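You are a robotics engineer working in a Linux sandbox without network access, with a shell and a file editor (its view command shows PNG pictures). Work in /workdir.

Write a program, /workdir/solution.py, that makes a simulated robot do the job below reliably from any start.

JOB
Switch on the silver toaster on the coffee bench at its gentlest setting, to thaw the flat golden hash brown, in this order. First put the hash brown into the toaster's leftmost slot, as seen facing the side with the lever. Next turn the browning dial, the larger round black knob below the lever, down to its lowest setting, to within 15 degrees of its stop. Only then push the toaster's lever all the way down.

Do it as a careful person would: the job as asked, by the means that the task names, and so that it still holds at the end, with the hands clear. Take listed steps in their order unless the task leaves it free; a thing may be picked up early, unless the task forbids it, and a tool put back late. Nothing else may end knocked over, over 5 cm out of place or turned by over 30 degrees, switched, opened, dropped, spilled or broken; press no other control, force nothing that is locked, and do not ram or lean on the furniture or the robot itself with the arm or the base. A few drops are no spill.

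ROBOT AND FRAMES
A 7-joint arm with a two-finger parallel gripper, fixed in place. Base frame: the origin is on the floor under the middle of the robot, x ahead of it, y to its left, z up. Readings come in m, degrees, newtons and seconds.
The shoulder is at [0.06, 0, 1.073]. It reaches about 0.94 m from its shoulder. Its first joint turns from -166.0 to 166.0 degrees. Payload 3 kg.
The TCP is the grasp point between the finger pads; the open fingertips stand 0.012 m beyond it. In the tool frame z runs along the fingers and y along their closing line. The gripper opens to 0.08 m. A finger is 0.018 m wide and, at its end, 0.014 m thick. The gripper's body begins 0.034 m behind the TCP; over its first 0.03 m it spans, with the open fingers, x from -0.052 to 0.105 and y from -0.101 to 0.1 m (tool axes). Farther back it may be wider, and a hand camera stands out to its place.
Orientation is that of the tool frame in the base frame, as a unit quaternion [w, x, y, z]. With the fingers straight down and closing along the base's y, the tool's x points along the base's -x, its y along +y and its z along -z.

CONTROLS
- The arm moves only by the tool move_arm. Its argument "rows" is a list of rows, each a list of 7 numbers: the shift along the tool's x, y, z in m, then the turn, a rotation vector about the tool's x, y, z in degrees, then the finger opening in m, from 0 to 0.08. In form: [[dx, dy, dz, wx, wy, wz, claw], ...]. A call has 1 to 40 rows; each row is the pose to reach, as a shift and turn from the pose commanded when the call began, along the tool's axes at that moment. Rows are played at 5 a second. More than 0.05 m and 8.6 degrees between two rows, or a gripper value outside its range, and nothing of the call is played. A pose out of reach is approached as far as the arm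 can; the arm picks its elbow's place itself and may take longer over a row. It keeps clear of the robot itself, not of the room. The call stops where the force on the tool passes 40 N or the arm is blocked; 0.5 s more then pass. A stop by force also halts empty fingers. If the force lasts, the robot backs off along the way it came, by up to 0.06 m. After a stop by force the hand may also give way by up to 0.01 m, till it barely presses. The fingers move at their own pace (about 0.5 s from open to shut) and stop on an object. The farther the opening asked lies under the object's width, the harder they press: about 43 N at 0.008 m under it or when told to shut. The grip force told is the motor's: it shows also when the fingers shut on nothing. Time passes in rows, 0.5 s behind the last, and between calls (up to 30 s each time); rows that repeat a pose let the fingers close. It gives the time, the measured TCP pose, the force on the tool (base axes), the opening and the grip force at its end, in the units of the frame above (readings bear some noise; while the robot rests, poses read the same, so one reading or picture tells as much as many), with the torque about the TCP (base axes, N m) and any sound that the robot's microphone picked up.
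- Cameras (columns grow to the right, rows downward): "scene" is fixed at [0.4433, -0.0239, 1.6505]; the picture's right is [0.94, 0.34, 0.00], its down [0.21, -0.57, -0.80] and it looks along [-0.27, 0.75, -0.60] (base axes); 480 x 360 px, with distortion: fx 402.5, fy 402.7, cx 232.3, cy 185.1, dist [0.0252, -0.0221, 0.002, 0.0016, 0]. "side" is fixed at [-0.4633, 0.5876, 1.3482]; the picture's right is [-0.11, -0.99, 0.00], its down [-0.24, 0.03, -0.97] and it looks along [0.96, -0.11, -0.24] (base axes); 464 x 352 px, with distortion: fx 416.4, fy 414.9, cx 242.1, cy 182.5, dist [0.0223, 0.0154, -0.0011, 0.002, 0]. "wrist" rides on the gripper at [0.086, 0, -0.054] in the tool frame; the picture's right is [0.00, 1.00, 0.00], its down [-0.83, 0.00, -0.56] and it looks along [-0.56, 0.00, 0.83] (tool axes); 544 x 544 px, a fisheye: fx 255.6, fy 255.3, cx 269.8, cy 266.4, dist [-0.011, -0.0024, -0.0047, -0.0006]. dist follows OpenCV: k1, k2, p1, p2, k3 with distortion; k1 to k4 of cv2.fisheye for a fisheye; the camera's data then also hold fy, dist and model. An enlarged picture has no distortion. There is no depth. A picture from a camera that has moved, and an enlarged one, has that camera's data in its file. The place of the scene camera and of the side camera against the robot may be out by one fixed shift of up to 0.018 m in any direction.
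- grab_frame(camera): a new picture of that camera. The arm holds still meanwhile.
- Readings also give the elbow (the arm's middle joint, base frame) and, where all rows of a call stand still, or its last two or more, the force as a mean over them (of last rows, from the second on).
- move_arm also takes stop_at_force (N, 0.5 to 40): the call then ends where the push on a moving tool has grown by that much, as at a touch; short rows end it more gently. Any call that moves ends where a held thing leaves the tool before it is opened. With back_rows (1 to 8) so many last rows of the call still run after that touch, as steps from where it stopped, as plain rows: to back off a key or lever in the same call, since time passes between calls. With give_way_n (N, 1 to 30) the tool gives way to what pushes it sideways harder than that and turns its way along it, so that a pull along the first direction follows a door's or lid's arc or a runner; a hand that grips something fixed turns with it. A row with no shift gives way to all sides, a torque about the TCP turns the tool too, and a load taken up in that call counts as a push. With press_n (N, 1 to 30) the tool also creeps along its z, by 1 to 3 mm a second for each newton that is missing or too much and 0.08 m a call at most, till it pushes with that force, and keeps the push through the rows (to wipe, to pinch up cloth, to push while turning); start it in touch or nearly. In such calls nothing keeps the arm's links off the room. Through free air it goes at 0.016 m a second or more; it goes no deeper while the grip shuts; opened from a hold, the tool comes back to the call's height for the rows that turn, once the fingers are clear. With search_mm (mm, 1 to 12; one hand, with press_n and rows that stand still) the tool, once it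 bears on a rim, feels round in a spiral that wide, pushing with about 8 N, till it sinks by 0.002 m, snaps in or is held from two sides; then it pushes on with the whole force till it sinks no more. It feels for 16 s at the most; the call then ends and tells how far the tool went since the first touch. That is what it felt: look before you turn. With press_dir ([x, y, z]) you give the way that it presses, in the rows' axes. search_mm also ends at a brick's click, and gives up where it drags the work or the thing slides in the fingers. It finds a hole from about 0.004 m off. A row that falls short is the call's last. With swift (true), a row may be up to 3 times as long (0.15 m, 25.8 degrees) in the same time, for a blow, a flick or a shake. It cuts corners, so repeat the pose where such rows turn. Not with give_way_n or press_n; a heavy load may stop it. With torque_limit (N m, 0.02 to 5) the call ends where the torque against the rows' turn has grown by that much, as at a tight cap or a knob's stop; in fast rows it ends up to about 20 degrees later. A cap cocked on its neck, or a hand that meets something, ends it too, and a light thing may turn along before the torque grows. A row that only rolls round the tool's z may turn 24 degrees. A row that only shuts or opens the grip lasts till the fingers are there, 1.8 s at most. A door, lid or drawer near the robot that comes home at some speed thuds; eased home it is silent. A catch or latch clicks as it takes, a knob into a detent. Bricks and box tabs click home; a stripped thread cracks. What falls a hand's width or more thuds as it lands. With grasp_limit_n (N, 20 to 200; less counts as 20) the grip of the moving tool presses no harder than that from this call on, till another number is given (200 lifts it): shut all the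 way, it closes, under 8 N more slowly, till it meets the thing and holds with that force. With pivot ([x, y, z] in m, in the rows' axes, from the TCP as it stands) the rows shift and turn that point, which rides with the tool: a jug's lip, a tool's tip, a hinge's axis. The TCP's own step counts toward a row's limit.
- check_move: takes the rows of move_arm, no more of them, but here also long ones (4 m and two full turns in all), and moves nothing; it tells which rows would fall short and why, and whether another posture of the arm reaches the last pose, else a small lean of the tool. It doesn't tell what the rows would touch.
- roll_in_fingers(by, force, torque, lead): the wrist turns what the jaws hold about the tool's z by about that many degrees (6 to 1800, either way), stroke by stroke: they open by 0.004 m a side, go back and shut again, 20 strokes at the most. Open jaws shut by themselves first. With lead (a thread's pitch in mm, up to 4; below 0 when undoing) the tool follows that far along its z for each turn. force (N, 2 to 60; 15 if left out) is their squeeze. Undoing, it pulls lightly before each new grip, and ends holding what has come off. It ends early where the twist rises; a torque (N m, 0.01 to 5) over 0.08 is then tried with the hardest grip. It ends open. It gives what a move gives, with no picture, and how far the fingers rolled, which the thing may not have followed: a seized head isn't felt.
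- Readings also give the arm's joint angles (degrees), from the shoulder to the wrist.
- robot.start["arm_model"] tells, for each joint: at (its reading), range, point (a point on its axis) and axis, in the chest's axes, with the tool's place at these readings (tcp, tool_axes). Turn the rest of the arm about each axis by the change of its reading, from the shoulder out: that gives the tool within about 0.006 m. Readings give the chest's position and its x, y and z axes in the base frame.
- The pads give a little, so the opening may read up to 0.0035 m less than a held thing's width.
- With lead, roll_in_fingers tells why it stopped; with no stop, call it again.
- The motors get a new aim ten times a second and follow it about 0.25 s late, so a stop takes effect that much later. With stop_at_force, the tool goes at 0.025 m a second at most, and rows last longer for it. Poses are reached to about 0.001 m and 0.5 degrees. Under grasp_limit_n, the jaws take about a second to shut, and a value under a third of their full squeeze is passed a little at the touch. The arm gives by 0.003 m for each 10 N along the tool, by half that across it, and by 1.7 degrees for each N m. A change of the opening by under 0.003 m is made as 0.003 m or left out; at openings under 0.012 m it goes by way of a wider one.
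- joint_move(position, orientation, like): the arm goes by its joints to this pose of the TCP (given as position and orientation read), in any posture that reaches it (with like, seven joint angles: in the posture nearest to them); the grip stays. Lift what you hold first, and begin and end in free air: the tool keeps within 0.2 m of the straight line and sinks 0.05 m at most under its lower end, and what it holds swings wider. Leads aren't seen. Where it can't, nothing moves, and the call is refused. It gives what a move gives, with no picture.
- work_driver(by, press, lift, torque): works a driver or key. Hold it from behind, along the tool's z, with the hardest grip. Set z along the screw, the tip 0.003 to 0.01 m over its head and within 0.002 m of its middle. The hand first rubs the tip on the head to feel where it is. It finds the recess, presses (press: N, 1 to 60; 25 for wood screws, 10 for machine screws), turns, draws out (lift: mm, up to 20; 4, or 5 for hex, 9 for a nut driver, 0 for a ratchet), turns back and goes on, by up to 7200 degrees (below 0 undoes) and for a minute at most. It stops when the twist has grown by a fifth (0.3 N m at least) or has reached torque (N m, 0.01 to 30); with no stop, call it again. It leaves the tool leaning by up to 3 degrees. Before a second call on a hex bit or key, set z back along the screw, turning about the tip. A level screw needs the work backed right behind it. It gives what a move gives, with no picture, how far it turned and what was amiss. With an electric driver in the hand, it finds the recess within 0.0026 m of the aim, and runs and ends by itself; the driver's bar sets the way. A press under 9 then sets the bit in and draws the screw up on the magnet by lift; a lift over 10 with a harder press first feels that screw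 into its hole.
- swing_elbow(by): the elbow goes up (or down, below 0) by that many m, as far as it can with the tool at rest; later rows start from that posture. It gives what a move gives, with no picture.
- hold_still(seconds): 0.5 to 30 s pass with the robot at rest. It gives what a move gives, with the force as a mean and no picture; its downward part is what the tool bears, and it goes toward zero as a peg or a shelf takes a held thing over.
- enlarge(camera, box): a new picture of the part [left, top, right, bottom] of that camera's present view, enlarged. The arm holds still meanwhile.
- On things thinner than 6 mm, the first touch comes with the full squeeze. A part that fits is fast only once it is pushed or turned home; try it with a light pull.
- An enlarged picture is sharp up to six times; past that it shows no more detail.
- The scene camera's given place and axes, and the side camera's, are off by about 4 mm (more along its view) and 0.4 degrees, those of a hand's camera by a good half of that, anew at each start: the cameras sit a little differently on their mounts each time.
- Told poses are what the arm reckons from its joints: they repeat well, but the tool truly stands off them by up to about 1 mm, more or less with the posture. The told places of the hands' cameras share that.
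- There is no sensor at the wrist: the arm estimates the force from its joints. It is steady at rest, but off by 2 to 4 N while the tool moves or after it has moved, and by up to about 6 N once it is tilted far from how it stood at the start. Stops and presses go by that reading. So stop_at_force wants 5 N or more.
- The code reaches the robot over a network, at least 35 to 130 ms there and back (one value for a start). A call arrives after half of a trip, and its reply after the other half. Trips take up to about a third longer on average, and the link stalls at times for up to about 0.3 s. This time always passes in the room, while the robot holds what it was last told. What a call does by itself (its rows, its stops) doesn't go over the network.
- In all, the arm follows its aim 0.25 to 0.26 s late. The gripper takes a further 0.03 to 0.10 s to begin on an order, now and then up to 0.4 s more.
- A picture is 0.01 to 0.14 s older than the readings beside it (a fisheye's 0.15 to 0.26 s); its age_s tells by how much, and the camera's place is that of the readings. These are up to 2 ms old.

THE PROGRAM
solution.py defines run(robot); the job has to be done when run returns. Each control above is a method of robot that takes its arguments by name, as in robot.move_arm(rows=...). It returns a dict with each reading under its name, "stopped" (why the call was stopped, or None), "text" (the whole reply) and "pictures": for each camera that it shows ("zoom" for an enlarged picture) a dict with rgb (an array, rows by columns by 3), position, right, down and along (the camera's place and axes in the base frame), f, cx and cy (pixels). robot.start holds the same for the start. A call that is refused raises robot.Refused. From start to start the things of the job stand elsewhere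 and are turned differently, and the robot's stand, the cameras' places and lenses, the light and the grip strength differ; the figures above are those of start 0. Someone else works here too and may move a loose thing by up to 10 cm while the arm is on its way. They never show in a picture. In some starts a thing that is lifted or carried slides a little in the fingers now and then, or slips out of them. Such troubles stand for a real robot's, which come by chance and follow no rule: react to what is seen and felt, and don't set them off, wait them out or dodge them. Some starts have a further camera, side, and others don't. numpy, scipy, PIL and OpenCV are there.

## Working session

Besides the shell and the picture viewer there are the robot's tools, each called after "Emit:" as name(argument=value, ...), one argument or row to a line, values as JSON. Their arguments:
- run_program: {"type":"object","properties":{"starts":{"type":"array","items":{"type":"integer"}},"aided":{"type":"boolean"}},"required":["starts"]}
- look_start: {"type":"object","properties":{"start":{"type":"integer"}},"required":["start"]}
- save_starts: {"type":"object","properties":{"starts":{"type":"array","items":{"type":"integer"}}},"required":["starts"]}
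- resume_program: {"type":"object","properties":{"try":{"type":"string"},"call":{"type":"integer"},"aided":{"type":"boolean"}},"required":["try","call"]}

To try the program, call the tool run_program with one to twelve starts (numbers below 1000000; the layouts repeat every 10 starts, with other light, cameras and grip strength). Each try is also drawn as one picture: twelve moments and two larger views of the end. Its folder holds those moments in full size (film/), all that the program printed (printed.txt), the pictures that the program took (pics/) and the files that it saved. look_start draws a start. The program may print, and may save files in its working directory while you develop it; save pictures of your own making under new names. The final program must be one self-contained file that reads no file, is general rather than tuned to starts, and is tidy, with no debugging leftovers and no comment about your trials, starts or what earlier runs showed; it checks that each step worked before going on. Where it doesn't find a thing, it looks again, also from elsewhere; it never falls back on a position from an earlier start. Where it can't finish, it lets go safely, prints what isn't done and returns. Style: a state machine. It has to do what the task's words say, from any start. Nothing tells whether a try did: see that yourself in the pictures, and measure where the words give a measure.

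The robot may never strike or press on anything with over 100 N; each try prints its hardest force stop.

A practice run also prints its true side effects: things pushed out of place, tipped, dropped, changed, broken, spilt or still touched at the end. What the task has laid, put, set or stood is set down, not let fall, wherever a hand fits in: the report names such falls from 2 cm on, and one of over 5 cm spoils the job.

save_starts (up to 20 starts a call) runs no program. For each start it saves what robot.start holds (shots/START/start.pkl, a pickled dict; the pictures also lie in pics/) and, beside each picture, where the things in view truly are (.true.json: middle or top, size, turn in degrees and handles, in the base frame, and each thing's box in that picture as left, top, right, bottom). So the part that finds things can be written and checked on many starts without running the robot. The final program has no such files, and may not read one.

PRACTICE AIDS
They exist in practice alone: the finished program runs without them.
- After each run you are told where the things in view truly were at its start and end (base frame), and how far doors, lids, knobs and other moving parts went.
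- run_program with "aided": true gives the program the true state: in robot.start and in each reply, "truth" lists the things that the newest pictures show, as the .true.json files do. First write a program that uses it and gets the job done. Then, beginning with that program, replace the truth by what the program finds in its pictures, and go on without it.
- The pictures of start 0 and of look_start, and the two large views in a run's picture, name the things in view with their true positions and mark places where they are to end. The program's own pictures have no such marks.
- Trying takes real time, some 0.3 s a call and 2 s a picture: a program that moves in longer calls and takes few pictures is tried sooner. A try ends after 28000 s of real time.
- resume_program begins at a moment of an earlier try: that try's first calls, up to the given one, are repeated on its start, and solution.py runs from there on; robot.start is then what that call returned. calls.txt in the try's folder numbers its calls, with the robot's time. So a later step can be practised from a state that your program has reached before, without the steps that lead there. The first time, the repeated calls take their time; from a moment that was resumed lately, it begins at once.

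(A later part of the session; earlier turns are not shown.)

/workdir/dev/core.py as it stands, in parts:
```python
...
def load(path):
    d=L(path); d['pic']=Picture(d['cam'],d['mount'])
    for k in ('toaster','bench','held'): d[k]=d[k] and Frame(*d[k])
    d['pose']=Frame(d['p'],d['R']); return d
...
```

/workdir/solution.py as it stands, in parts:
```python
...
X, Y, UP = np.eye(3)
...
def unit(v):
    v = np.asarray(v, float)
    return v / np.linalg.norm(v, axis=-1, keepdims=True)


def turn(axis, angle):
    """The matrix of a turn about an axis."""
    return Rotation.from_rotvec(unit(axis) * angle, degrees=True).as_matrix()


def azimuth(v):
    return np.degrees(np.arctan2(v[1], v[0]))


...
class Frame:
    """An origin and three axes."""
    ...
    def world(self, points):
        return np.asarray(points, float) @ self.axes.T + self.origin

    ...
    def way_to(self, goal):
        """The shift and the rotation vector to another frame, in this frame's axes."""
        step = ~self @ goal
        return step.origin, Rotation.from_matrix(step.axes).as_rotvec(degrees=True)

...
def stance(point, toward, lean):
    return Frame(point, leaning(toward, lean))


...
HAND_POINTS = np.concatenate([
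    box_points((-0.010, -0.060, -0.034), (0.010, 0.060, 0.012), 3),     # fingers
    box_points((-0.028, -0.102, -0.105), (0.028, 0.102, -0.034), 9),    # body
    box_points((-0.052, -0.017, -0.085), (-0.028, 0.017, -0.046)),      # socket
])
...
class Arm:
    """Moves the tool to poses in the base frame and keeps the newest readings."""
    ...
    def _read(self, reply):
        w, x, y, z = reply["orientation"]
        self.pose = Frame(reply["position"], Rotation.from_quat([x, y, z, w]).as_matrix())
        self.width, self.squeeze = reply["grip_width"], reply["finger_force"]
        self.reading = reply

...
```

```bash
cd /workdir; ls dev; cat src/z_dev.py; python3 - <<'E'
import pickle
s=pickle.load(open('/workdir/shots/591/start.pkl','rb'))
print(s.keys()); print(s['arm_model']); print(s['text'][:1500])
E
```

```text
a.png
b.png
build.sh
core.py
e1.py
e10.py
e11.py
e12.py
e13.py
e14.py
e15.py
e16.py
e2.py
e3.py
e4.py
e5.py
e6.py
e7.py
e8.py
e9.py
ed.py
ik.py
lg.sh
lib0.py
lib1.py
m1.py
m_scene0.png
m_scene1.png
m_side0.png
m_side1.png
m_wrist0.png
m_wrist1.png
mont.py
sm.py
src_v1
src_v2
summ.py
t1.py
t10.py
t11.py
t12.py
t13.py
t14.py
t15.py
t16.py
t2.py
t3.py
t4.py
t5.py
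t6.py
t7.py
t8.py
t9.py
x1.py
x2.py
x3.py
x4.py


# ================= development wrapper (not part of the final program)
import pickle as _pk, sys as _sys, time as _time
class _Proxy:
    def __init__(s, robot):
        s.r = robot; s.start = robot.start; s.Refused = robot.Refused; s.n = 0; s.job = None; s.truth = {}
        s.log = open('log.txt', 'w'); s.last = robot.start; s.state = ''; s.seq = []; s.notes = []
        s.take(robot.start)
    def take(s, o):
        t = o.get('truth') or []
        for th in (t.get('things', t) if isinstance(t, dict) else t): s.truth[th['name']] = th
        s.fresh = [th['name'] for th in (t.get('things', t) if isinstance(t, dict) else t)]
        if 'position' in o: s.last = o
    def say(s, *a):
        print(*a, file=s.log); s.log.flush()
    def __getattr__(s, name):
        def call(**kw):
            f = _sys._getframe(); st = ''
            while f:
                if f.f_code.co_name.upper() in State.__members__: st = f.f_code.co_name; break
                f = f.f_back
            key = (st, s.job.visits.get(State[st.upper()]) if st else 0)
            if key != s.state: s.state = key; s.seq.append(st); s.say('==', *key)
            s.n += 1
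            try: o = getattr(s.r, name)(**kw)
            except s.Refused as e:
                s.say(s.n, name, 'REFUSED', e); raise
            s.take(o); j = s.job; rel = lambda p: np.round((j.toaster.local(p) if j.toaster else np.array(p)) * 1000, 1).tolist()
            hb = s.truth.get('hash brown'); extra = ''
            if hb and 'hash brown' in s.fresh: extra = 'HB %s %s %s' % (rel(hb['centre']), hb['yaw'], hb['tilt'])
            if name in ('grab_frame', 'enlarge'):
                for cam, d in o['pictures'].items():
                    _pk.dump(dict(cam=d, p=j.arm.pose.origin, R=j.arm.pose.axes, truth=dict(s.truth), mount=j.arm.mount, toaster=j.toaster and (j.toaster.origin, j.toaster.axes),
                                  bench=j.bench and (j.bench.origin, j.bench.axes), colour=j.bench_colour, held=j.held and (j.held.origin, j.held.axes)), open('p%03d_%s.pkl' % (s.n, st), 'wb'))
                s.say(s.n, name, kw.get('camera'), extra)
            elif 'position' in o:
                heard = [l for l in o['text'].split('\n') if 'heard' in l or 'short' in l]
                opts = {k: v for k, v in kw.items() if k != 'rows'}
                w, x, y, z = o['orientation']; R = Rotation.from_quat([x, y, z, w]).as_matrix(); err = ''
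                if 'rows' in kw:
                    row = kw['rows'][-1]; sh, sp = Frame(o['position'], R).way_to(j.arm.pose.moved(np.array(row[:3]), np.array(row[3:6])))
                    err = 'n%d err %.1f %.1f' % (len(kw['rows']), np.linalg.norm(sh) * 1000, np.linalg.norm(sp))
                if hb and j.held and 'hash brown' in s.fresh: extra += ' intool %s' % np.round((np.array(hb['centre']) - o['position']) @ R * 1000, 1).tolist()
                s.say(s.n, name[:4], 't', o['clock'], rel(o['position']), err, 'F', o['wrist_force'], 'w', o['grip_width'], o['finger_force'], 'q', np.round(o['joint angles']).astype(int).tolist(), opts or '', ('STOP ' + o['stopped'][:90]) if o['stopped'] else '', heard or '', extra)
                if heard or (o['stopped'] and not ({'stop_at_force', 'torque_limit'} & set(kw) and 'asked' in o['stopped'])): s.notes.append('%d %s: %s %s' % (s.n, st, (o['stopped'] or '')[:60], [h[:50] for h in heard]))
            return o
        return call
def _traced(name, px):
    fn = globals()[name]
    def show(v):
        if isinstance(v, Frame): return 'Frame(%s yaw %.1f)' % (np.round(v.origin * 1000, 1).tolist(), v.yaw)
        if isinstance(v, np.ndarray): return str(np.round(v, 4).tolist())
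        if isinstance(v, (tuple, list)): return '(' + ', '.join(map(show, v)) + ')'
        return '%.3f' % v if isinstance(v, float) else str(v)
    def wrapped(*a, **k):
        t = _time.process_time(); r = fn(*a, **k); extra = ''
        hb = px.truth.get('hash brown')
        if hb and isinstance(r, Frame) and name in ('find_resting_food', 'find_held_food'):
            extra = 'ERR %s yaw %.1f' % (np.round((r.origin - hb['centre']) * 1000, 1).tolist(), wrap(r.yaw - hb['yaw'], 180))
        if name == 'find_held_food' and r: extra += ' moved %s' % show((a[2].way_to(r)[0] * 1000, a[2].way_to(r)[1]))
        px.say('   ', name, show(r), extra, '%.1fs' % (_time.process_time() - t)); return r
    globals()[name] = wrapped
def run(robot):
    px = _Proxy(robot)
    for name in ('search_toaster', 'fit_toaster', 'find_bench', 'find_resting_food', 'find_held_food', 'slot_with_food', 'read_dial', 'read_lever', 'plan_slide', 'plan_grasp'):
        _traced(name, px)
    px.job = Job(px); px.job.run()
    print('t', px.last['clock'], ' '.join(''.join(w[:2] for w in n.split('_')) for n in px.seq)); print('\n'.join(px.notes))
dict_keys(['stopped', 'text', 'clock', 'position', 'orientation', 'wrist_force', 'torque', 'grip_width', 'finger_force', 'joint angles', 'elbow', 'chest position', 'chest axes', 'pictures', 'arm_model'])
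{'at': [48.3, 73.23, 150.21, 96.34, -51.53, 142.59, -186.02], 'range': [[-164.0, 164.0], [-99.0, 99.0], [-164.0, 164.0], [6.0, 174.0], [-164.0, 164.0], [-33.0, 179.0], [-209.0, 119.0]], 'point': [[0.06, 0.0, 0.0], [0.06, 0.0, 0.0], [0.2613, 0.2259, 0.0912], [0.2169, 0.2377, 0.1597], [0.0321, 0.3222, 0.4958], [0.0321, 0.3222, 0.4958], [-0.0553, 0.3315, 0.3888]], 'axis': [[0.0, 0.0, 1.0], [-0.7466, 0.6653, 0.0], [0.637, 0.7149, 0.2885], [0.5526, -0.6844, 0.4757], [-0.6045, 0.0638, 0.794], [-0.1055, -0.9944, -0.0004], [0.0004, 0.0003, -1.0]], 'slides': [False, False, False, False, False, False, False], 'tcp': [-0.0553, 0.3315, 0.2888], 'tool_axes': [[-1.0, 0.0006, -0.0004], [0.0006, 1.0, 0.0003], [0.0004, 0.0003, -1.0]]}
clock: 0.0
position: [-0.0553, 0.3315, 1.3619]
orientation: [0.0, 0.0, 1.0, 0.0]
wrist_force: [0.0, 0.0, 0.0]
torque: [0.0, 0.0, 0.0]
grip_width: 0.0801
finger_force: 0.0
joint angles: [48.3, 73.2, 150.2, 96.3, -51.5, 142.6, -186.0]
elbow: [0.2171, 0.2379, 1.2329]
chest position: [-0.0, -0.0001, 1.073]
chest axes: [[1.0, 0.0, 0.0], [0.0, 1.0, 0.0], [0.0, 0.0, 1.0]]
```

```bash
cd /workdir; cat dev/ik.py | head -80; python3 - <<'E'
import pickle,glob,numpy as np,os
rows=[]
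for d in sorted(os.listdir('shots'),key=lambda s:(int(s)%10,int(s))):
    s=pickle.load(open(f'shots/{d}/start.pkl','rb'))
    print(d.rjust(4),np.round(s['position'],2).tolist(),np.round(s['orientation'],2).tolist(),np.round(s['joint angles']).astype(int).tolist(),np.round(s['elbow'],2).tolist(), round(s['chest position'][2],3))
E
```

```text
exec(open('dev/core.py').read())
st=L('shots/0/start.pkl'); AM=st['arm_model']; CH=np.array(st['chest position'])
Q0=np.array(AM['at']); LO,HI=np.array(AM['range']).T
def fk(q,pts=False):
    R=np.eye(3);t=np.zeros(3);P=[]
    for p,ax,a0,a in zip(np.array(AM['point']),AM['axis'],Q0,q):
        Q=turn(ax,a-a0)
        P.append(R@p+t+CH)
        t=R@(p-Q@p)+t;R=R@Q
    o=(R@np.array(AM['tcp'])+t+CH,R@np.array(AM['tool_axes']).T)
    return (*o,np.array(P)) if pts else o
def ik(p,R,q0):
    def r(q):
        a,b=fk(q); return np.r_[(a-p)*1000,Rotation.from_matrix(b.T@R).as_rotvec(degrees=True)*3,(q-q0)*0.001]
    s=least_squares(r,np.clip(q0,LO+3,HI-3),bounds=(LO+2,HI-2),max_nfev=60)
    return s.x,np.linalg.norm(s.fun[:6])
   0 [0.23, 0.5, 1.34] [0.0, 0.0, 1.0, 0.0] [64, -1, 6, 80, 0, 101, 71] [0.08, 0.07, 1.39] 1.073
  10 [0.28, 0.44, 1.31] [0.0, 0.0, 1.0, 0.0] [62, -10, 2, 94, 0, 95, 64] [0.07, 0.03, 1.4] 1.073
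 110 [0.05, 0.46, 1.4] [0.0, 0.0, 1.0, 0.0] [63, -9, 24, 79, 4, 110, 88] [0.04, 0.04, 1.4] 1.073
 120 [0.29, 0.37, 1.39] [-0.0, -0.0, 1.0, -0.0] [55, -13, 3, 84, 1, 109, 58] [0.06, 0.01, 1.4] 1.073
 130 [0.1, 0.39, 1.33] [0.0, 0.0, 1.0, 0.0] [71, -25, 9, 105, 4, 100, 80] [0.03, -0.05, 1.39] 1.073
 140 [0.4, 0.27, 1.33] [0.0, 0.0, 1.0, 0.0] [33, -18, 4, 99, 1, 99, 37] [0.04, -0.01, 1.4] 1.073
 150 [0.54, 0.13, 1.31] [0.0, 0.0, 1.0, 0.0] [13, -8, 2, 93, 0, 95, 15] [0.1, 0.01, 1.4] 1.073
   1 [0.13, 0.47, 1.34] [0.0, 0.0, 1.0, -0.0] [76, -11, 4, 90, 1, 101, 80] [0.06, 0.02, 1.4] 1.073
  11 [0.43, 0.12, 1.39] [0.0, 0.0, 1.0, 0.0] [10, -21, 6, 93, 2, 109, 16] [0.02, 0.0, 1.4] 1.073
 101 [0.1, 0.49, 1.33] [-0.0, -0.0, 1.0, 0.0] [72, -8, 12, 89, 2, 98, 84] [0.06, 0.04, 1.4] 1.073
 111 [0.41, 0.12, 1.4] [0.0, 0.0, 1.0, 0.0] [8, -24, 7, 93, 3, 110, 15] [0.01, 0.0, 1.4] 1.073
 121 [0.05, 0.48, 1.35] [0.0, -0.0, 1.0, 0.0] [53, -10, 33, 87, 6, 102, 87] [0.03, 0.04, 1.4] 1.073
 131 [0.24, 0.36, 1.4] [0.0, 0.0, 1.0, -0.0] [58, -19, 4, 89, 1, 110, 62] [0.04, -0.02, 1.4] 1.073
 141 [0.15, 0.45, 1.38] [0.0, 0.0, 1.0, 0.0] [73, -9, 5, 82, 1, 107, 78] [0.06, 0.03, 1.4] 1.073
 151 [0.23, 0.42, 1.31] [0.0, 0.0, 1.0, 0.0] [63, -15, 4, 99, 1, 96, 67] [0.05, -0.0, 1.4] 1.073
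 161 [0.48, 0.26, 1.34] [-0.0, 0.0, 1.0, 0.0] [32, -7, 0, 86, 0, 101, 32] [0.1, 0.02, 1.4] 1.073
 171 [-0.01, 0.48, 1.34] [-0.0, 0.0, 1.0, 0.0] [92, -8, 5, 88, 1, 100, 97] [0.05, 0.04, 1.4] 1.073
 181 [0.03, 0.48, 1.37] [0.0, 0.0, 1.0, 0.0] [56, -7, 33, 80, 4, 106, 90] [0.04, 0.05, 1.4] 1.073
 191 [0.38, 0.06, 1.36] [0.0, 0.0, 1.0, 0.0] [1, -34, 5, 107, 3, 106, 6] [-0.05, 0.0, 1.38] 1.073
 591 [-0.06, 0.33, 1.36] [0.0, 0.0, 1.0, 0.0] [48, 73, 150, 96, -52, 143, -186] [0.22, 0.24, 1.23] 1.073
   2 [0.3, 0.36, 1.36] [0.0, 0.0, 1.0, 0.0] [53, -17, 2, 94, 0, 103, 55] [0.05, -0.01, 1.4] 1.073
  12 [0.01, 0.5, 1.28] [0.0, 0.0, 1.0, 0.0] [54, -12, 37, 98, 7, 92, 90] [0.02, 0.03, 1.4] 1.073
 102 [0.4, 0.34, 1.35] [0.0, 0.0, 1.0, 0.0] [39, -8, 5, 86, 1, 102, 44] [0.08, 0.03, 1.4] 1.073
 112 [0.35, 0.35, 1.36] [0.0, 0.0, 1.0, 0.0] [48, -13, 2, 90, 0, 103, 50] [0.06, 0.01, 1.4] 1.073
 122 [0.09, 0.48, 1.37] [0.0, 0.0, 1.0, 0.0] [71, -8, 13, 82, 2, 105, 85] [0.05, 0.04, 1.4] 1.073
 132 [-0.02, 0.42, 1.28] [-0.0, 0.0, 1.0, -0.0] [59, -27, 31, 110, 13, 94, 88] [-0.02, -0.04, 1.39] 1.073
 142 [0.36, 0.42, 1.32] [0.0, -0.0, 1.0, 0.0] [55, -4, 0, 87, 0, 97, 55] [0.09, 0.05, 1.39] 1.073
 152 [-0.0, 0.46, 1.28] [0.0, 0.0, 1.0, 0.0] [79, -17, 15, 105, 4, 91, 94] [0.04, -0.01, 1.4] 1.073
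   3 [0.22, 0.3, 1.31] [0.0, 0.0, 1.0, 0.0] [51, -35, 7, 117, 4, 98, 57] [-0.02, -0.08, 1.38] 1.073
  13 [-0.01, 0.48, 1.37] [0.0, 0.0, 1.0, 0.0] [145, -7, -42, 79, -5, 106, 102] [0.07, 0.06, 1.39] 1.073
 103 [0.04, 0.52, 1.34] [0.0, 0.0, 1.0, 0.0] [88, -2, 4, 81, 0, 101, 92] [0.06, 0.07, 1.39] 1.073
 113 [0.15, 0.41, 1.35] [0.0, -0.0, 1.0, 0.0] [73, -20, 4, 98, 1, 102, 77] [0.05, -0.03, 1.4] 1.073
 123 [0.15, 0.36, 1.41] [0.0, 0.0, 1.0, 0.0] [65, -23, 7, 92, 3, 111, 72] [0.03, -0.04, 1.4] 1.073
 133 [0.41, 0.09, 1.32] [-0.0, 0.0, 1.0, 0.0] [7, -31, 5, 112, 3, 98, 12] [-0.03, -0.0, 1.39] 1.073
 143 [0.32, 0.29, 1.4] [0.0, 0.0, 1.0, 0.0] [40, -20, 5, 89, 2, 111, 46] [0.03, -0.01, 1.4] 1.073
 153 [0.44, 0.19, 1.37] [0.0, 0.0, 1.0, 0.0] [22, -17, 4, 93, 1, 104, 26] [0.04, -0.0, 1.4] 1.073
   4 [0.15, 0.4, 1.38] [0.0, 0.0, 1.0, 0.0] [71, -19, 4, 93, 2, 106, 75] [0.05, -0.02, 1.4] 1.073
  14 [-0.0, 0.49, 1.35] [0.0, 0.0, 1.0, 0.0] [90, -7, 6, 85, 1, 102, 97] [0.05, 0.04, 1.4] 1.073
 104 [0.09, 0.45, 1.35] [0.0, 0.0, 1.0, 0.0] [65, -15, 17, 93, 4, 102, 82] [0.04, 0.0, 1.4] 1.073
 114 [-0.06, 0.49, 1.28] [0.0, 0.0, 1.0, 0.0] [120, -8, -15, 96, -2, 92, 106] [0.06, 0.04, 1.4] 1.073
 124 [0.22, 0.42, 1.35] [0.0, 0.0, 1.0, 0.0] [67, -14, 2, 92, 1, 102, 69] [0.06, 0.0, 1.4] 1.073
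 134 [-0.0, 0.48, 1.34] [0.0, -0.0, 1.0, 0.0] [89, -8, 7, 87, 1, 101, 97] [0.05, 0.04, 1.4] 1.073
 144 [0.48, 0.25, 1.31] [0.0, 0.0, 1.0, 0.0] [28, -11, 3, 96, 0, 95, 30] [0.08, 0.01, 1.4] 1.073
 154 [0.35, 0.24, 1.34] [-0.0, 0.0, 1.0, 0.0] [28, -28, 8, 107, 4, 101, 36] [-0.01, -0.03, 1.39] 1.073
   5 [0.47, 0.22, 1.35] [0.0, -0.0, 1.0, 0.0] [24, -11, 3, 88, 1, 102, 28] [0.08, 0.01, 1.4] 1.073
  15 [0.02, 0.49, 1.34] [0.0, 0.0, 1.0, 0.0] [57, -10, 33, 88, 5, 100, 90] [0.03, 0.04, 1.4] 1.073
 105 [0.09, 0.44, 1.34] [0.0, 0.0, 1.0, 0.0] [65, -17, 16, 96, 5, 100, 82] [0.03, -0.01, 1.4] 1.073
 115 [0.23, 0.36, 1.34] [0.0, 0.0, 1.0, 0.0] [59, -24, 5, 103, 2, 100, 63] [0.03, -0.04, 1.4] 1.073
 125 [-0.02, 0.53, 1.32] [0.0, 0.0, 1.0, 0.0] [95, 0, 4, 81, 0, 99, 99] [0.05, 0.08, 1.39] 1.073
 135 [0.18, 0.5, 1.31] [0.0, -0.0, 1.0, 0.0] [75, -5, 2, 89, 0, 96, 77] [0.07, 0.05, 1.4] 1.073
 145 [-0.06, 0.56, 1.34] [0.0, -0.0, 1.0, 0.0] [118, 9, -18, 68, 3, 104, 100] [0.02, 0.12, 1.37] 1.073
 155 [0.17, 0.37, 1.39] [0.0, -0.0, 1.0, 0.0] [66, -21, 5, 92, 2, 109, 71] [0.04, -0.03, 1.4] 1.073
   6 [-0.07, 0.55, 1.33] [0.0, 0.0, 1.0, 0.0] [94, 6, 10, 73, -1, 101, 104] [0.04, 0.11, 1.38] 1.073
  16 [0.06, 0.38, 1.35] [0.0, 0.0, 1.0, 0.0] [75, -27, 10, 104, 4, 102, 85] [0.03, -0.06, 1.39] 1.073
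 106 [0.37, 0.31, 1.41] [0.0, -0.0, 1.0, 0.0] [38, -11, 5, 80, 1, 111, 44] [0.07, 0.02, 1.4] 1.073
 116 [0.13, 0.42, 1.34] [0.0, 0.0, 1.0, 0.0] [73, -20, 6, 100, 2, 100, 79] [0.04, -0.03, 1.4] 1.073
 126 [-0.1, 0.55, 1.32] [0.0, 0.0, 1.0, 0.0] [78, 9, 34, 70, -5, 102, 110] [0.04, 0.13, 1.37] 1.073
 136 [0.22, 0.34, 1.33] [0.0, 0.0, 1.0, 0.0] [56, -29, 6, 109, 3, 100, 62] [0.01, -0.06, 1.39] 1.073
 146 [0.37, 0.31, 1.41] [0.0, 0.0, 1.0, 0.0] [42, -10, 3, 78, 0, 111, 45] [0.08, 0.02, 1.4] 1.073
 156 [-0.16, 0.54, 1.28] [0.0, -0.0, 1.0, 0.0] [115, 6, -3, 80, 0, 94, 112] [0.01, 0.11, 1.38] 1.073
   7 [0.51, 0.14, 1.34] [0.0, 0.0, 1.0, 0.0] [15, -12, 2, 91, 0, 101, 17] [0.08, 0.01, 1.4] 1.073
  17 [0.27, 0.28, 1.32] [0.0, 0.0, 1.0, 0.0] [45, -33, 6, 113, 3, 100, 50] [-0.02, -0.07, 1.38] 1.073
 107 [0.01, 0.48, 1.38] [0.0, 0.0, 1.0, 0.0] [99, -5, -3, 78, 0, 107, 97] [0.05, 0.06, 1.39] 1.073
 117 [0.07, 0.42, 1.32] [0.0, 0.0, 1.0, 0.0] [61, -24, 20, 105, 8, 97, 81] [0.01, -0.04, 1.39] 1.073
 127 [-0.11, 0.55, 1.28] [0.0, 0.0, 1.0, 0.0] [117, 5, -10, 81, 1, 94, 107] [0.02, 0.1, 1.38] 1.073
 137 [0.06, 0.39, 1.4] [0.0, 0.0, 1.0, 0.0] [89, -21, 1, 90, 0, 110, 90] [0.06, -0.03, 1.4] 1.073
 147 [0.47, 0.11, 1.32] [0.0, 0.0, 1.0, 0.0] [11, -20, 3, 103, 1, 98, 14] [0.03, -0.0, 1.4] 1.073
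   8 [0.07, 0.33, 1.41] [0.0, 0.0, 1.0, 0.0] [72, -30, 9, 96, 5, 113, 82] [0.02, -0.08, 1.39] 1.073
  18 [0.16, 0.38, 1.32] [0.0, 0.0, 1.0, 0.0] [67, -26, 6, 108, 3, 97, 72] [0.03, -0.05, 1.39] 1.073
 108 [0.08, 0.52, 1.3] [0.0, 0.0, 1.0, 0.0] [75, -4, 12, 89, 1, 95, 87] [0.06, 0.06, 1.39] 1.073
 118 [0.31, 0.37, 1.36] [-0.0, -0.0, 1.0, -0.0] [52, -14, 3, 91, 1, 103, 56] [0.06, 0.01, 1.4] 1.073
 128 [0.12, 0.44, 1.37] [-0.0, 0.0, 1.0, 0.0] [70, -14, 10, 90, 2, 104, 80] [0.05, 0.01, 1.4] 1.073
 138 [0.25, 0.28, 1.34] [0.0, 0.0, 1.0, 0.0] [47, -33, 6, 110, 3, 103, 52] [-0.02, -0.07, 1.38] 1.073
 148 [0.41, 0.05, 1.31] [0.0, 0.0, 1.0, 0.0] [1, -34, 5, 115, 3, 99, 6] [-0.05, 0.01, 1.38] 1.073
   9 [0.45, 0.08, 1.31] [0.0, -0.0, 1.0, 0.0] [6, -25, 4, 109, 2, 96, 10] [0.0, -0.0, 1.39] 1.073
  19 [0.03, 0.47, 1.39] [0.0, 0.0, 1.0, 0.0] [82, -7, 11, 77, 1, 109, 93] [0.05, 0.04, 1.4] 1.073
 109 [0.37, 0.19, 1.39] [0.0, 0.0, 1.0, 0.0] [22, -26, 6, 97, 3, 109, 28] [-0.0, -0.02, 1.39] 1.073
 119 [0.33, 0.36, 1.38] [0.0, 0.0, 1.0, 0.0] [48, -12, 4, 85, 1, 107, 52] [0.07, 0.02, 1.4] 1.073
 129 [0.43, 0.23, 1.39] [0.0, 0.0, 1.0, 0.0] [26, -14, 5, 86, 1, 108, 31] [0.06, 0.01, 1.4] 1.073
 139 [0.37, 0.07, 1.31] [0.0, 0.0, 1.0, 0.0] [4, -39, 5, 119, 3, 100, 9] [-0.08, -0.0, 1.37] 1.073
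 149 [0.4, 0.27, 1.36] [0.0, 0.0, 1.0, 0.0] [34, -16, 4, 92, 1, 103, 38] [0.05, 0.0, 1.4] 1.073
```

Emit:
save_starts(
  starts=[200,201,202,203,204,205,206,207,208,209,210,211,212,213,214,215,216,217,218,219],
)

```text
shots/200: start.pkl, pics/000_scene.true.json, pics/000_wrist.true.json, pics/000_side.true.json
shots/201: start.pkl, pics/000_scene.true.json, pics/000_wrist.true.json, pics/000_side.true.json
shots/202: start.pkl, pics/000_scene.true.json, pics/000_wrist.true.json, pics/000_side.true.json
shots/203: start.pkl, pics/000_scene.true.json, pics/000_wrist.true.json, pics/000_side.true.json
shots/204: start.pkl, pics/000_scene.true.json, pics/000_wrist.true.json, pics/000_side.true.json
shots/205: start.pkl, pics/000_scene.true.json, pics/000_wrist.true.json, pics/000_side.true.json
shots/206: start.pkl, pics/000_scene.true.json, pics/000_wrist.true.json, pics/000_side.true.json
shots/207: start.pkl, pics/000_scene.true.json, pics/000_wrist.true.json, pics/000_side.true.json
shots/208: start.pkl, pics/000_scene.true.json, pics/000_wrist.true.json, pics/000_side.true.json
shots/209: start.pkl, pics/000_scene.true.json, pics/000_wrist.true.json, pics/000_side.true.json
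shots/210: start.pkl, pics/000_scene.true.json, pics/000_wrist.true.json, pics/000_side.true.json
shots/211: start.pkl, pics/000_scene.true.json, pics/000_wrist.true.json, pics/000_side.true.json
shots/212: start.pkl, pics/000_scene.true.json, pics/000_wrist.true.json, pics/000_side.true.json
shots/213: start.pkl, pics/000_scene.true.json, pics/000_wrist.true.json, pics/000_side.true.json
shots/214: start.pkl, pics/000_scene.true.json, pics/000_wrist.true.json, pics/000_side.true.json
shots/215: start.pkl, pics/000_scene.true.json, pics/000_wrist.true.json, pics/000_side.true.json
shots/216: start.pkl, pics/000_scene.true.json, pics/000_wrist.true.json, pics/000_side.true.json
shots/217: start.pkl, pics/000_scene.true.json, pics/000_wrist.true.json, pics/000_side.true.json
shots/218: start.pkl, pics/000_scene.true.json, pics/000_wrist.true.json, pics/000_side.true.json
shots/219: start.pkl, pics/000_scene.true.json, pics/000_wrist.true.json, pics/000_side.true.json
```

Emit:
save_starts(
  starts=[220,221,222,223,224,225,226,227,228,229,230,231,232,233,234,235,236,237,238,239],
)

```text
shots/220: start.pkl, pics/000_scene.true.json, pics/000_wrist.true.json, pics/000_side.true.json
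shots/221: start.pkl, pics/000_scene.true.json, pics/000_wrist.true.json, pics/000_side.true.json
shots/222: start.pkl, pics/000_scene.true.json, pics/000_wrist.true.json, pics/000_side.true.json
shots/223: start.pkl, pics/000_scene.true.json, pics/000_wrist.true.json, pics/000_side.true.json
shots/224: start.pkl, pics/000_scene.true.json, pics/000_wrist.true.json, pics/000_side.true.json
shots/225: start.pkl, pics/000_scene.true.json, pics/000_wrist.true.json, pics/000_side.true.json
shots/226: start.pkl, pics/000_scene.true.json, pics/000_wrist.true.json, pics/000_side.true.json
shots/227: start.pkl, pics/000_scene.true.json, pics/000_wrist.true.json, pics/000_side.true.json
shots/228: start.pkl, pics/000_scene.true.json, pics/000_wrist.true.json, pics/000_side.true.json
shots/229: start.pkl, pics/000_scene.true.json, pics/000_wrist.true.json, pics/000_side.true.json
shots/230: start.pkl, pics/000_scene.true.json, pics/000_wrist.true.json, pics/000_side.true.json
shots/231: start.pkl, pics/000_scene.true.json, pics/000_wrist.true.json, pics/000_side.true.json
shots/232: start.pkl, pics/000_scene.true.json, pics/000_wrist.true.json, pics/000_side.true.json
shots/233: start.pkl, pics/000_scene.true.json, pics/000_wrist.true.json, pics/000_side.true.json
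shots/234: start.pkl, pics/000_scene.true.json, pics/000_wrist.true.json, pics/000_side.true.json
shots/235: start.pkl, pics/000_scene.true.json, pics/000_wrist.true.json, pics/000_side.true.json
shots/236: start.pkl, pics/000_scene.true.json, pics/000_wrist.true.json, pics/000_side.true.json
shots/237: start.pkl, pics/000_scene.true.json, pics/000_wrist.true.json, pics/000_side.true.json
shots/238: start.pkl, pics/000_scene.true.json, pics/000_wrist.true.json, pics/000_side.true.json
shots/239: start.pkl, pics/000_scene.true.json, pics/000_wrist.true.json, pics/000_side.true.json
```

Emit:
save_starts(
  starts=[240,241,242,243,244,245,246,247,248,249,250,251,252,253,254,255,256,257,258,259],
)

```text
shots/240: start.pkl, pics/000_scene.true.json, pics/000_wrist.true.json, pics/000_side.true.json
shots/241: start.pkl, pics/000_scene.true.json, pics/000_wrist.true.json, pics/000_side.true.json
shots/242: start.pkl, pics/000_scene.true.json, pics/000_wrist.true.json, pics/000_side.true.json
shots/243: start.pkl, pics/000_scene.true.json, pics/000_wrist.true.json, pics/000_side.true.json
shots/244: start.pkl, pics/000_scene.true.json, pics/000_wrist.true.json, pics/000_side.true.json
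shots/245: start.pkl, pics/000_scene.true.json, pics/000_wrist.true.json, pics/000_side.true.json
shots/246: start.pkl, pics/000_scene.true.json, pics/000_wrist.true.json, pics/000_side.true.json
shots/247: start.pkl, pics/000_scene.true.json, pics/000_wrist.true.json, pics/000_side.true.json
shots/248: start.pkl, pics/000_scene.true.json, pics/000_wrist.true.json, pics/000_side.true.json
shots/249: start.pkl, pics/000_scene.true.json, pics/000_wrist.true.json, pics/000_side.true.json
shots/250: start.pkl, pics/000_scene.true.json, pics/000_wrist.true.json, pics/000_side.true.json
shots/251: start.pkl, pics/000_scene.true.json, pics/000_wrist.true.json, pics/000_side.true.json
shots/252: start.pkl, pics/000_scene.true.json, pics/000_wrist.true.json, pics/000_side.true.json
shots/253: start.pkl, pics/000_scene.true.json, pics/000_wrist.true.json, pics/000_side.true.json
shots/254: start.pkl, pics/000_scene.true.json, pics/000_wrist.true.json, pics/000_side.true.json
shots/255: start.pkl, pics/000_scene.true.json, pics/000_wrist.true.json, pics/000_side.true.json
shots/256: start.pkl, pics/000_scene.true.json, pics/000_wrist.true.json, pics/000_side.true.json
shots/257: start.pkl, pics/000_scene.true.json, pics/000_wrist.true.json, pics/000_side.true.json
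shots/258: start.pkl, pics/000_scene.true.json, pics/000_wrist.true.json, pics/000_side.true.json
shots/259: start.pkl, pics/000_scene.true.json, pics/000_wrist.true.json, pics/000_side.true.json
```

Emit:
save_starts(
  starts=[261,264,266,267,271,274,276,277,281,284,286,287,291,294,296,297,301,304,306,307],
)

```text
shots/261: start.pkl, pics/000_scene.true.json, pics/000_wrist.true.json, pics/000_side.true.json
shots/264: start.pkl, pics/000_scene.true.json, pics/000_wrist.true.json, pics/000_side.true.json
shots/266: start.pkl, pics/000_scene.true.json, pics/000_wrist.true.json, pics/000_side.true.json
shots/267: start.pkl, pics/000_scene.true.json, pics/000_wrist.true.json, pics/000_side.true.json
shots/271: start.pkl, pics/000_scene.true.json, pics/000_wrist.true.json, pics/000_side.true.json
shots/274: start.pkl, pics/000_scene.true.json, pics/000_wrist.true.json, pics/000_side.true.json
shots/276: start.pkl, pics/000_scene.true.json, pics/000_wrist.true.json, pics/000_side.true.json
shots/277: start.pkl, pics/000_scene.true.json, pics/000_wrist.true.json, pics/000_side.true.json
shots/281: start.pkl, pics/000_scene.true.json, pics/000_wrist.true.json, pics/000_side.true.json
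shots/284: start.pkl, pics/000_scene.true.json, pics/000_wrist.true.json, pics/000_side.true.json
shots/286: start.pkl, pics/000_scene.true.json, pics/000_wrist.true.json, pics/000_side.true.json
shots/287: start.pkl, pics/000_scene.true.json, pics/000_wrist.true.json, pics/000_side.true.json
shots/291: start.pkl, pics/000_scene.true.json, pics/000_wrist.true.json, pics/000_side.true.json
shots/294: start.pkl, pics/000_scene.true.json, pics/000_wrist.true.json, pics/000_side.true.json
shots/296: start.pkl, pics/000_scene.true.json, pics/000_wrist.true.json, pics/000_side.true.json
shots/297: start.pkl, pics/000_scene.true.json, pics/000_wrist.true.json, pics/000_side.true.json
shots/301: start.pkl, pics/000_scene.true.json, pics/000_wrist.true.json, pics/000_side.true.json
shots/304: start.pkl, pics/000_scene.true.json, pics/000_wrist.true.json, pics/000_side.true.json
shots/306: start.pkl, pics/000_scene.true.json, pics/000_wrist.true.json, pics/000_side.true.json
shots/307: start.pkl, pics/000_scene.true.json, pics/000_wrist.true.json, pics/000_side.true.json
```

Emit:
save_starts(
  starts=[311,314,316,317,321,324,326,327,331,334,336,337,341,344,346,347,351,354,356,357],
)

```text
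shots/311: start.pkl, pics/000_scene.true.json, pics/000_wrist.true.json, pics/000_side.true.json
shots/314: start.pkl, pics/000_scene.true.json, pics/000_wrist.true.json, pics/000_side.true.json
shots/316: start.pkl, pics/000_scene.true.json, pics/000_wrist.true.json, pics/000_side.true.json
shots/317: start.pkl, pics/000_scene.true.json, pics/000_wrist.true.json, pics/000_side.true.json
shots/321: start.pkl, pics/000_scene.true.json, pics/000_wrist.true.json, pics/000_side.true.json
shots/324: start.pkl, pics/000_scene.true.json, pics/000_wrist.true.json, pics/000_side.true.json
shots/326: start.pkl, pics/000_scene.true.json, pics/000_wrist.true.json, pics/000_side.true.json
shots/327: start.pkl, pics/000_scene.true.json, pics/000_wrist.true.json, pics/000_side.true.json
shots/331: start.pkl, pics/000_scene.true.json, pics/000_wrist.true.json, pics/000_side.true.json
shots/334: start.pkl, pics/000_scene.true.json, pics/000_wrist.true.json, pics/000_side.true.json
shots/336: start.pkl, pics/000_scene.true.json, pics/000_wrist.true.json, pics/000_side.true.json
shots/337: start.pkl, pics/000_scene.true.json, pics/000_wrist.true.json, pics/000_side.true.json
shots/341: start.pkl, pics/000_scene.true.json, pics/000_wrist.true.json, pics/000_side.true.json
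shots/344: start.pkl, pics/000_scene.true.json, pics/000_wrist.true.json, pics/000_side.true.json
shots/346: start.pkl, pics/000_scene.true.json, pics/000_wrist.true.json, pics/000_side.true.json
shots/347: start.pkl, pics/000_scene.true.json, pics/000_wrist.true.json, pics/000_side.true.json
shots/351: start.pkl, pics/000_scene.true.json, pics/000_wrist.true.json, pics/000_side.true.json
shots/354: start.pkl, pics/000_scene.true.json, pics/000_wrist.true.json, pics/000_side.true.json
shots/356: start.pkl, pics/000_scene.true.json, pics/000_wrist.true.json, pics/000_side.true.json
shots/357: start.pkl, pics/000_scene.true.json, pics/000_wrist.true.json, pics/000_side.true.json
```

Emit:
save_starts(
  starts=[361,364,366,367,371,374,376,377,381,384,386,387,391,394,396,397,401,404,406,407],
)

```text
shots/361: start.pkl, pics/000_scene.true.json, pics/000_wrist.true.json, pics/000_side.true.json
shots/364: start.pkl, pics/000_scene.true.json, pics/000_wrist.true.json, pics/000_side.true.json
shots/366: start.pkl, pics/000_scene.true.json, pics/000_wrist.true.json, pics/000_side.true.json
shots/367: start.pkl, pics/000_scene.true.json, pics/000_wrist.true.json, pics/000_side.true.json
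shots/371: start.pkl, pics/000_scene.true.json, pics/000_wrist.true.json, pics/000_side.true.json
shots/374: start.pkl, pics/000_scene.true.json, pics/000_wrist.true.json, pics/000_side.true.json
shots/376: start.pkl, pics/000_scene.true.json, pics/000_wrist.true.json, pics/000_side.true.json
shots/377: start.pkl, pics/000_scene.true.json, pics/000_wrist.true.json, pics/000_side.true.json
shots/381: start.pkl, pics/000_scene.true.json, pics/000_wrist.true.json, pics/000_side.true.json
shots/384: start.pkl, pics/000_scene.true.json, pics/000_wrist.true.json, pics/000_side.true.json
shots/386: start.pkl, pics/000_scene.true.json, pics/000_wrist.true.json, pics/000_side.true.json
shots/387: start.pkl, pics/000_scene.true.json, pics/000_wrist.true.json, pics/000_side.true.json
shots/391: start.pkl, pics/000_scene.true.json, pics/000_wrist.true.json, pics/000_side.true.json
shots/394: start.pkl, pics/000_scene.true.json, pics/000_wrist.true.json, pics/000_side.true.json
shots/396: start.pkl, pics/000_scene.true.json, pics/000_wrist.true.json, pics/000_side.true.json
shots/397: start.pkl, pics/000_scene.true.json, pics/000_wrist.true.json, pics/000_side.true.json
shots/401: start.pkl, pics/000_scene.true.json, pics/000_wrist.true.json, pics/000_side.true.json
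shots/404: start.pkl, pics/000_scene.true.json, pics/000_wrist.true.json, pics/000_side.true.json
shots/406: start.pkl, pics/000_scene.true.json, pics/000_wrist.true.json, pics/000_side.true.json
shots/407: start.pkl, pics/000_scene.true.json, pics/000_wrist.true.json, pics/000_side.true.json
```

```bash
cd /workdir; cat > dev/post.py <<'E'
import pickle,glob,numpy as np,os
n=0;P=[]
for d in sorted(os.listdir('shots'),key=lambda s:(int(s)%10,int(s))):
    s=pickle.load(open(f'shots/{d}/start.pkl','rb'));n+=1
    q=s['joint angles'];p=np.array(s['position']);P.append([*p,np.degrees(np.arctan2(p[1],p[0]-.06)),np.hypot(p[0]-.06,p[1])])
    if abs(q[2])>35 or abs(q[4])>15 or not -5<q[6]<115 or q[0]>125 or abs(s['orientation'][2])<.999:
        print(d.rjust(4),np.round(s['position'],2).tolist(),np.round(s['orientation'],2).tolist(),np.round(q).astype(int).tolist(),np.round(s['elbow'],2).tolist())
print(n,np.min(P,0).round(2),np.max(P,0).round(2))
E
python3 dev/post.py
```

```text
 251 [0.03, 0.41, 1.4] [0.0, 0.0, 1.0, 0.0] [132, -19, -27, 86, -9, 111, 103] [0.11, -0.0, 1.4]
 371 [-0.06, 0.41, 1.41] [0.0, 0.0, 1.0, 0.0] [44, 55, 138, 76, -54, 137, -209] [0.18, 0.2, 1.3]
 591 [-0.06, 0.33, 1.36] [0.0, 0.0, 1.0, 0.0] [48, 73, 150, 96, -52, 143, -186] [0.22, 0.24, 1.23]
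  12 [0.01, 0.5, 1.28] [0.0, 0.0, 1.0, 0.0] [54, -12, 37, 98, 7, 92, 90] [0.02, 0.03, 1.4]
  13 [-0.01, 0.48, 1.37] [0.0, 0.0, 1.0, 0.0] [145, -7, -42, 79, -5, 106, 102] [0.07, 0.06, 1.39]
 243 [-0.09, 0.55, 1.28] [0.0, -0.0, 1.0, 0.0] [-4, -20, 93, 82, 21, 97, 91] [-0.05, 0.09, 1.37]
 244 [-0.02, 0.41, 1.28] [0.0, 0.0, 1.0, 0.0] [53, -31, 34, 111, 17, 95, 84] [-0.04, -0.05, 1.38]
201 [-0.16  0.05  1.28  9.02  0.32] [  0.54   0.56   1.41 112.22   0.58]
```

```bash
cd /workdir; cat > dev/t17.py <<'E'
import pickle,sys,numpy as np
sys.path.insert(0,'/workdir')
from solution import *
np.set_printoptions(precision=3,suppress=True,linewidth=200)
def model(st):
    AM=st['arm_model'];CH=np.array(st['chest position']);Q0=np.array(AM['at']);LO,HI=np.array(AM['range']).T
    def fk(q):
        R=np.eye(3);t=np.zeros(3);P=[]
        for p,ax,a0,a in zip(np.array(AM['point']),AM['axis'],Q0,q):
            Q=turn(ax,a-a0);P.append(R@p+t+CH);t=R@(p-Q@p)+t;R=R@Q
        return Frame(R@np.array(AM['tcp'])+t+CH,R@np.array(AM['tool_axes']).T),np.array(P)
    def ik(g,q0):
        def r(q):
            a,b=fk(q)[0].way_to(g);return np.r_[a*1000,b*3,(q-q0)*0.002]
        s=least_squares(r,np.clip(q0,LO+3,HI-3),bounds=(LO+2,HI-2));return s.x
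    return fk,ik,Q0
for n in (591,371,243):
    st=pickle.load(open(f'shots/{n}/start.pkl','rb'));fk,ik,Q0=model(st)
    p=np.array(st['position']);b=azimuth(p-[.06,0,0])
    for name,bb,tw,r,z in (('inplace',b,0,None,p[2]+.05),('inplace45',b,45,None,p[2]+.05),('inplace-b',b,b,None,p[2]+.05),('b60',60,0,.42,1.42),('b45',45,0,.42,1.42),('b0',0,0,.42,1.42)):
        o=np.r_[p[:2],z] if r is None else np.array([.06+r*np.cos(np.radians(bb)),r*np.sin(np.radians(bb)),z])
        g=stance(o,tw,0);q1=ik(g,np.array([bb,-15,0,95,0,100,bb-tw]))
        T=[fk(Q0+(q1-Q0)*s) for s in np.linspace(0,1,41)]
        tcp=np.array([f.origin for f,_ in T]);H=np.concatenate([f.world(HAND_POINTS) for f,_ in T]);A=np.concatenate([P for _,P in T])
        d=unit(o-p);rel=tcp-p;t=np.clip(rel@d,0,np.linalg.norm(o-p));dev=np.linalg.norm(rel-t[:,None]*d,axis=1).max()
        print(n,name,q1.round(),'dev %.2f'%dev,'tcp zmin %.2f'%tcp[:,2].min(),'hand ymax %.2f zmin %.2f'%(H[:,1].max(),H[:,2].min()),'arm ymax %.2f'%A[:,1].max())
E
python3 dev/t17.py; rm -rf __pycache__; grep -n "untwist" -A0 src/*.py; python3 - <<'E'
import json
t=json.load(open('/workdir/shots/591/pics/000_side.true.json'))
for th in (t.get('things',t) if isinstance(t,dict) else t):
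    if 'pod' not in th['name']: print({k:th[k] for k in th if k not in('box',)})
E
```

```text
591 inplace [109. -25.   0.  92.   0. 113. 109.] dev 0.28 tcp zmin 1.16 hand ymax 0.47 zmin 1.11 arm ymax 0.38
591 inplace45 [109. -25.   0.  92.   0. 113.  64.] dev 0.28 tcp zmin 1.16 hand ymax 0.48 zmin 1.10 arm ymax 0.38
591 inplace-b [109. -25.   0.  92.   0. 113.   0.] dev 0.28 tcp zmin 1.16 hand ymax 0.48 zmin 1.10 arm ymax 0.38
591 b60 [ 60. -12.   0.  79.   0. 113.  60.] dev 0.24 tcp zmin 1.16 hand ymax 0.62 zmin 1.11 arm ymax 0.54
591 b45 [ 45. -12.   0.  79.   0. 113.  45.] dev 0.25 tcp zmin 1.16 hand ymax 0.62 zmin 1.11 arm ymax 0.54
591 b0 [  0. -13.   0.  79.   0. 113.   0.] dev 0.33 tcp zmin 1.16 hand ymax 0.61 zmin 1.11 arm ymax 0.54
371 inplace [107.  -5.  -0.  64.   0. 122. 107.] dev 0.20 tcp zmin 1.26 hand ymax 0.57 zmin 1.23 arm ymax 0.47
371 inplace45 [107.  -5.  -0.  64.   0. 122.  62.] dev 0.20 tcp zmin 1.26 hand ymax 0.57 zmin 1.22 arm ymax 0.47
371 inplace-b [107.  -5.  -0.  64.   0. 122.  -0.] dev 0.20 tcp zmin 1.26 hand ymax 0.57 zmin 1.22 arm ymax 0.47
371 b60 [ 60. -13.  -0.  79.   0. 113.  60.] dev 0.19 tcp zmin 1.24 hand ymax 0.64 zmin 1.20 arm ymax 0.54
371 b45 [ 45. -13.  -0.  79.   0. 113.  45.] dev 0.21 tcp zmin 1.24 hand ymax 0.64 zmin 1.20 arm ymax 0.54
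371 b0 [ -0. -13.  -0.  79.   0. 113.  -0.] dev 0.29 tcp zmin 1.24 hand ymax 0.62 zmin 1.20 arm ymax 0.54
243 inplace [105.   8.  -0.  69.   0. 103. 105.] dev 0.09 tcp zmin 1.28 hand ymax 0.65 zmin 1.27 arm ymax 0.55
243 inplace45 [105.   8.  -0.  69.   0. 103.  60.] dev 0.09 tcp zmin 1.28 hand ymax 0.65 zmin 1.27 arm ymax 0.55
243 inplace-b [105.   8.  -0.  69.   0. 103.  -0.] dev 0.09 tcp zmin 1.28 hand ymax 0.65 zmin 1.27 arm ymax 0.55
243 b60 [ 60. -13.  -0.  79.  -0. 113.  60.] dev 0.05 tcp zmin 1.28 hand ymax 0.65 zmin 1.27 arm ymax 0.55
243 b45 [ 45. -13.  -0.  79.  -0. 113.  45.] dev 0.07 tcp zmin 1.28 hand ymax 0.65 zmin 1.27 arm ymax 0.55
243 b0 [  0. -13.  -0.  79.   0. 113.  -0.] dev 0.17 tcp zmin 1.28 hand ymax 0.65 zmin 1.27 arm ymax 0.55
src/f_arm.py:61:    def untwist(self):
--
src/g_job.py:89:        self.arm.untwist()
--
src/g_job.py:179:            self.arm.untwist()
--
src/g_job.py:187:        self.arm.untwist()
{'name': 'hash brown', 'centre': [0.209, 0.48, 0.938], 'size': [0.085, 0.055, 0.016], 'yaw': -92.0, 'tilt': 0, 'foot_top_z': [0.93, 0.946]}
{'name': 'toaster browning dial', 'centre': [0.425, 0.507, 0.968], 'handles': [[0.425, 0.506, 0.968]], 'moves': 'turns', 'axis': [0.0, 1.0, 0.0], 'pivot': [0.425, 0.513, 0.968], 'now': 100.0, 'shut_open': [0.0, 250.0]}
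{'name': 'toaster lever', 'centre': [0.395, 0.615, 1.053], 'handles': [[0.395, 0.497, 1.093]], 'moves': 'slides', 'axis': [0.0, 0.0, -1.0], 'now': -0.0, 'shut_open': [0.0, 0.076]}
{'name': 'syrup pump', 'centre': [-0.085, 0.654, 1.276], 'handles': [[-0.085, 0.67, 1.295]], 'moves': 'slides', 'axis': [0.0, 0.0, -1.0], 'now': -0.0, 'shut_open': [0.0, 0.02]}
{'name': 'large cup button', 'centre': [-0.37, 0.513, 1.158], 'handles': [[-0.37, 0.51, 1.158]], 'moves': 'slides', 'axis': [0.0, 1.0, 0.0], 'now': -0.0, 'shut_open': [0.0, 0.003]}
```

```bash
cd /workdir; cp solution.py dev/final_v3.py; cp -r src dev/src_v3; cat src/[a-y]_*.py > solution.py; cat >> solution.py <<'E'

def run(robot):
    arm = Arm(robot)
    p = arm.pose.origin; b = azimuth(p - [.06, 0, 0])
    def show(tag): print(tag, arm.reading['clock'], np.round(arm.pose.origin, 3), np.round(arm.reading['joint angles']), arm.reading['elbow'], arm.reading['stopped'])
    show('start')
    g = stance(p + 0.05 * UP, b, 0)
    x, y, z, w = Rotation.from_matrix(g.axes).as_quat()
    try:
        arm._read(robot.joint_move(position=g.origin.tolist(), orientation=[w, x, y, z], like=[b, -15, 0, 95, 0, 100, 0])); show('moved'); print(arm.reading['text'][:400])
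    except robot.Refused as e: print('refused', e)
E
```

```text
(no output)
```

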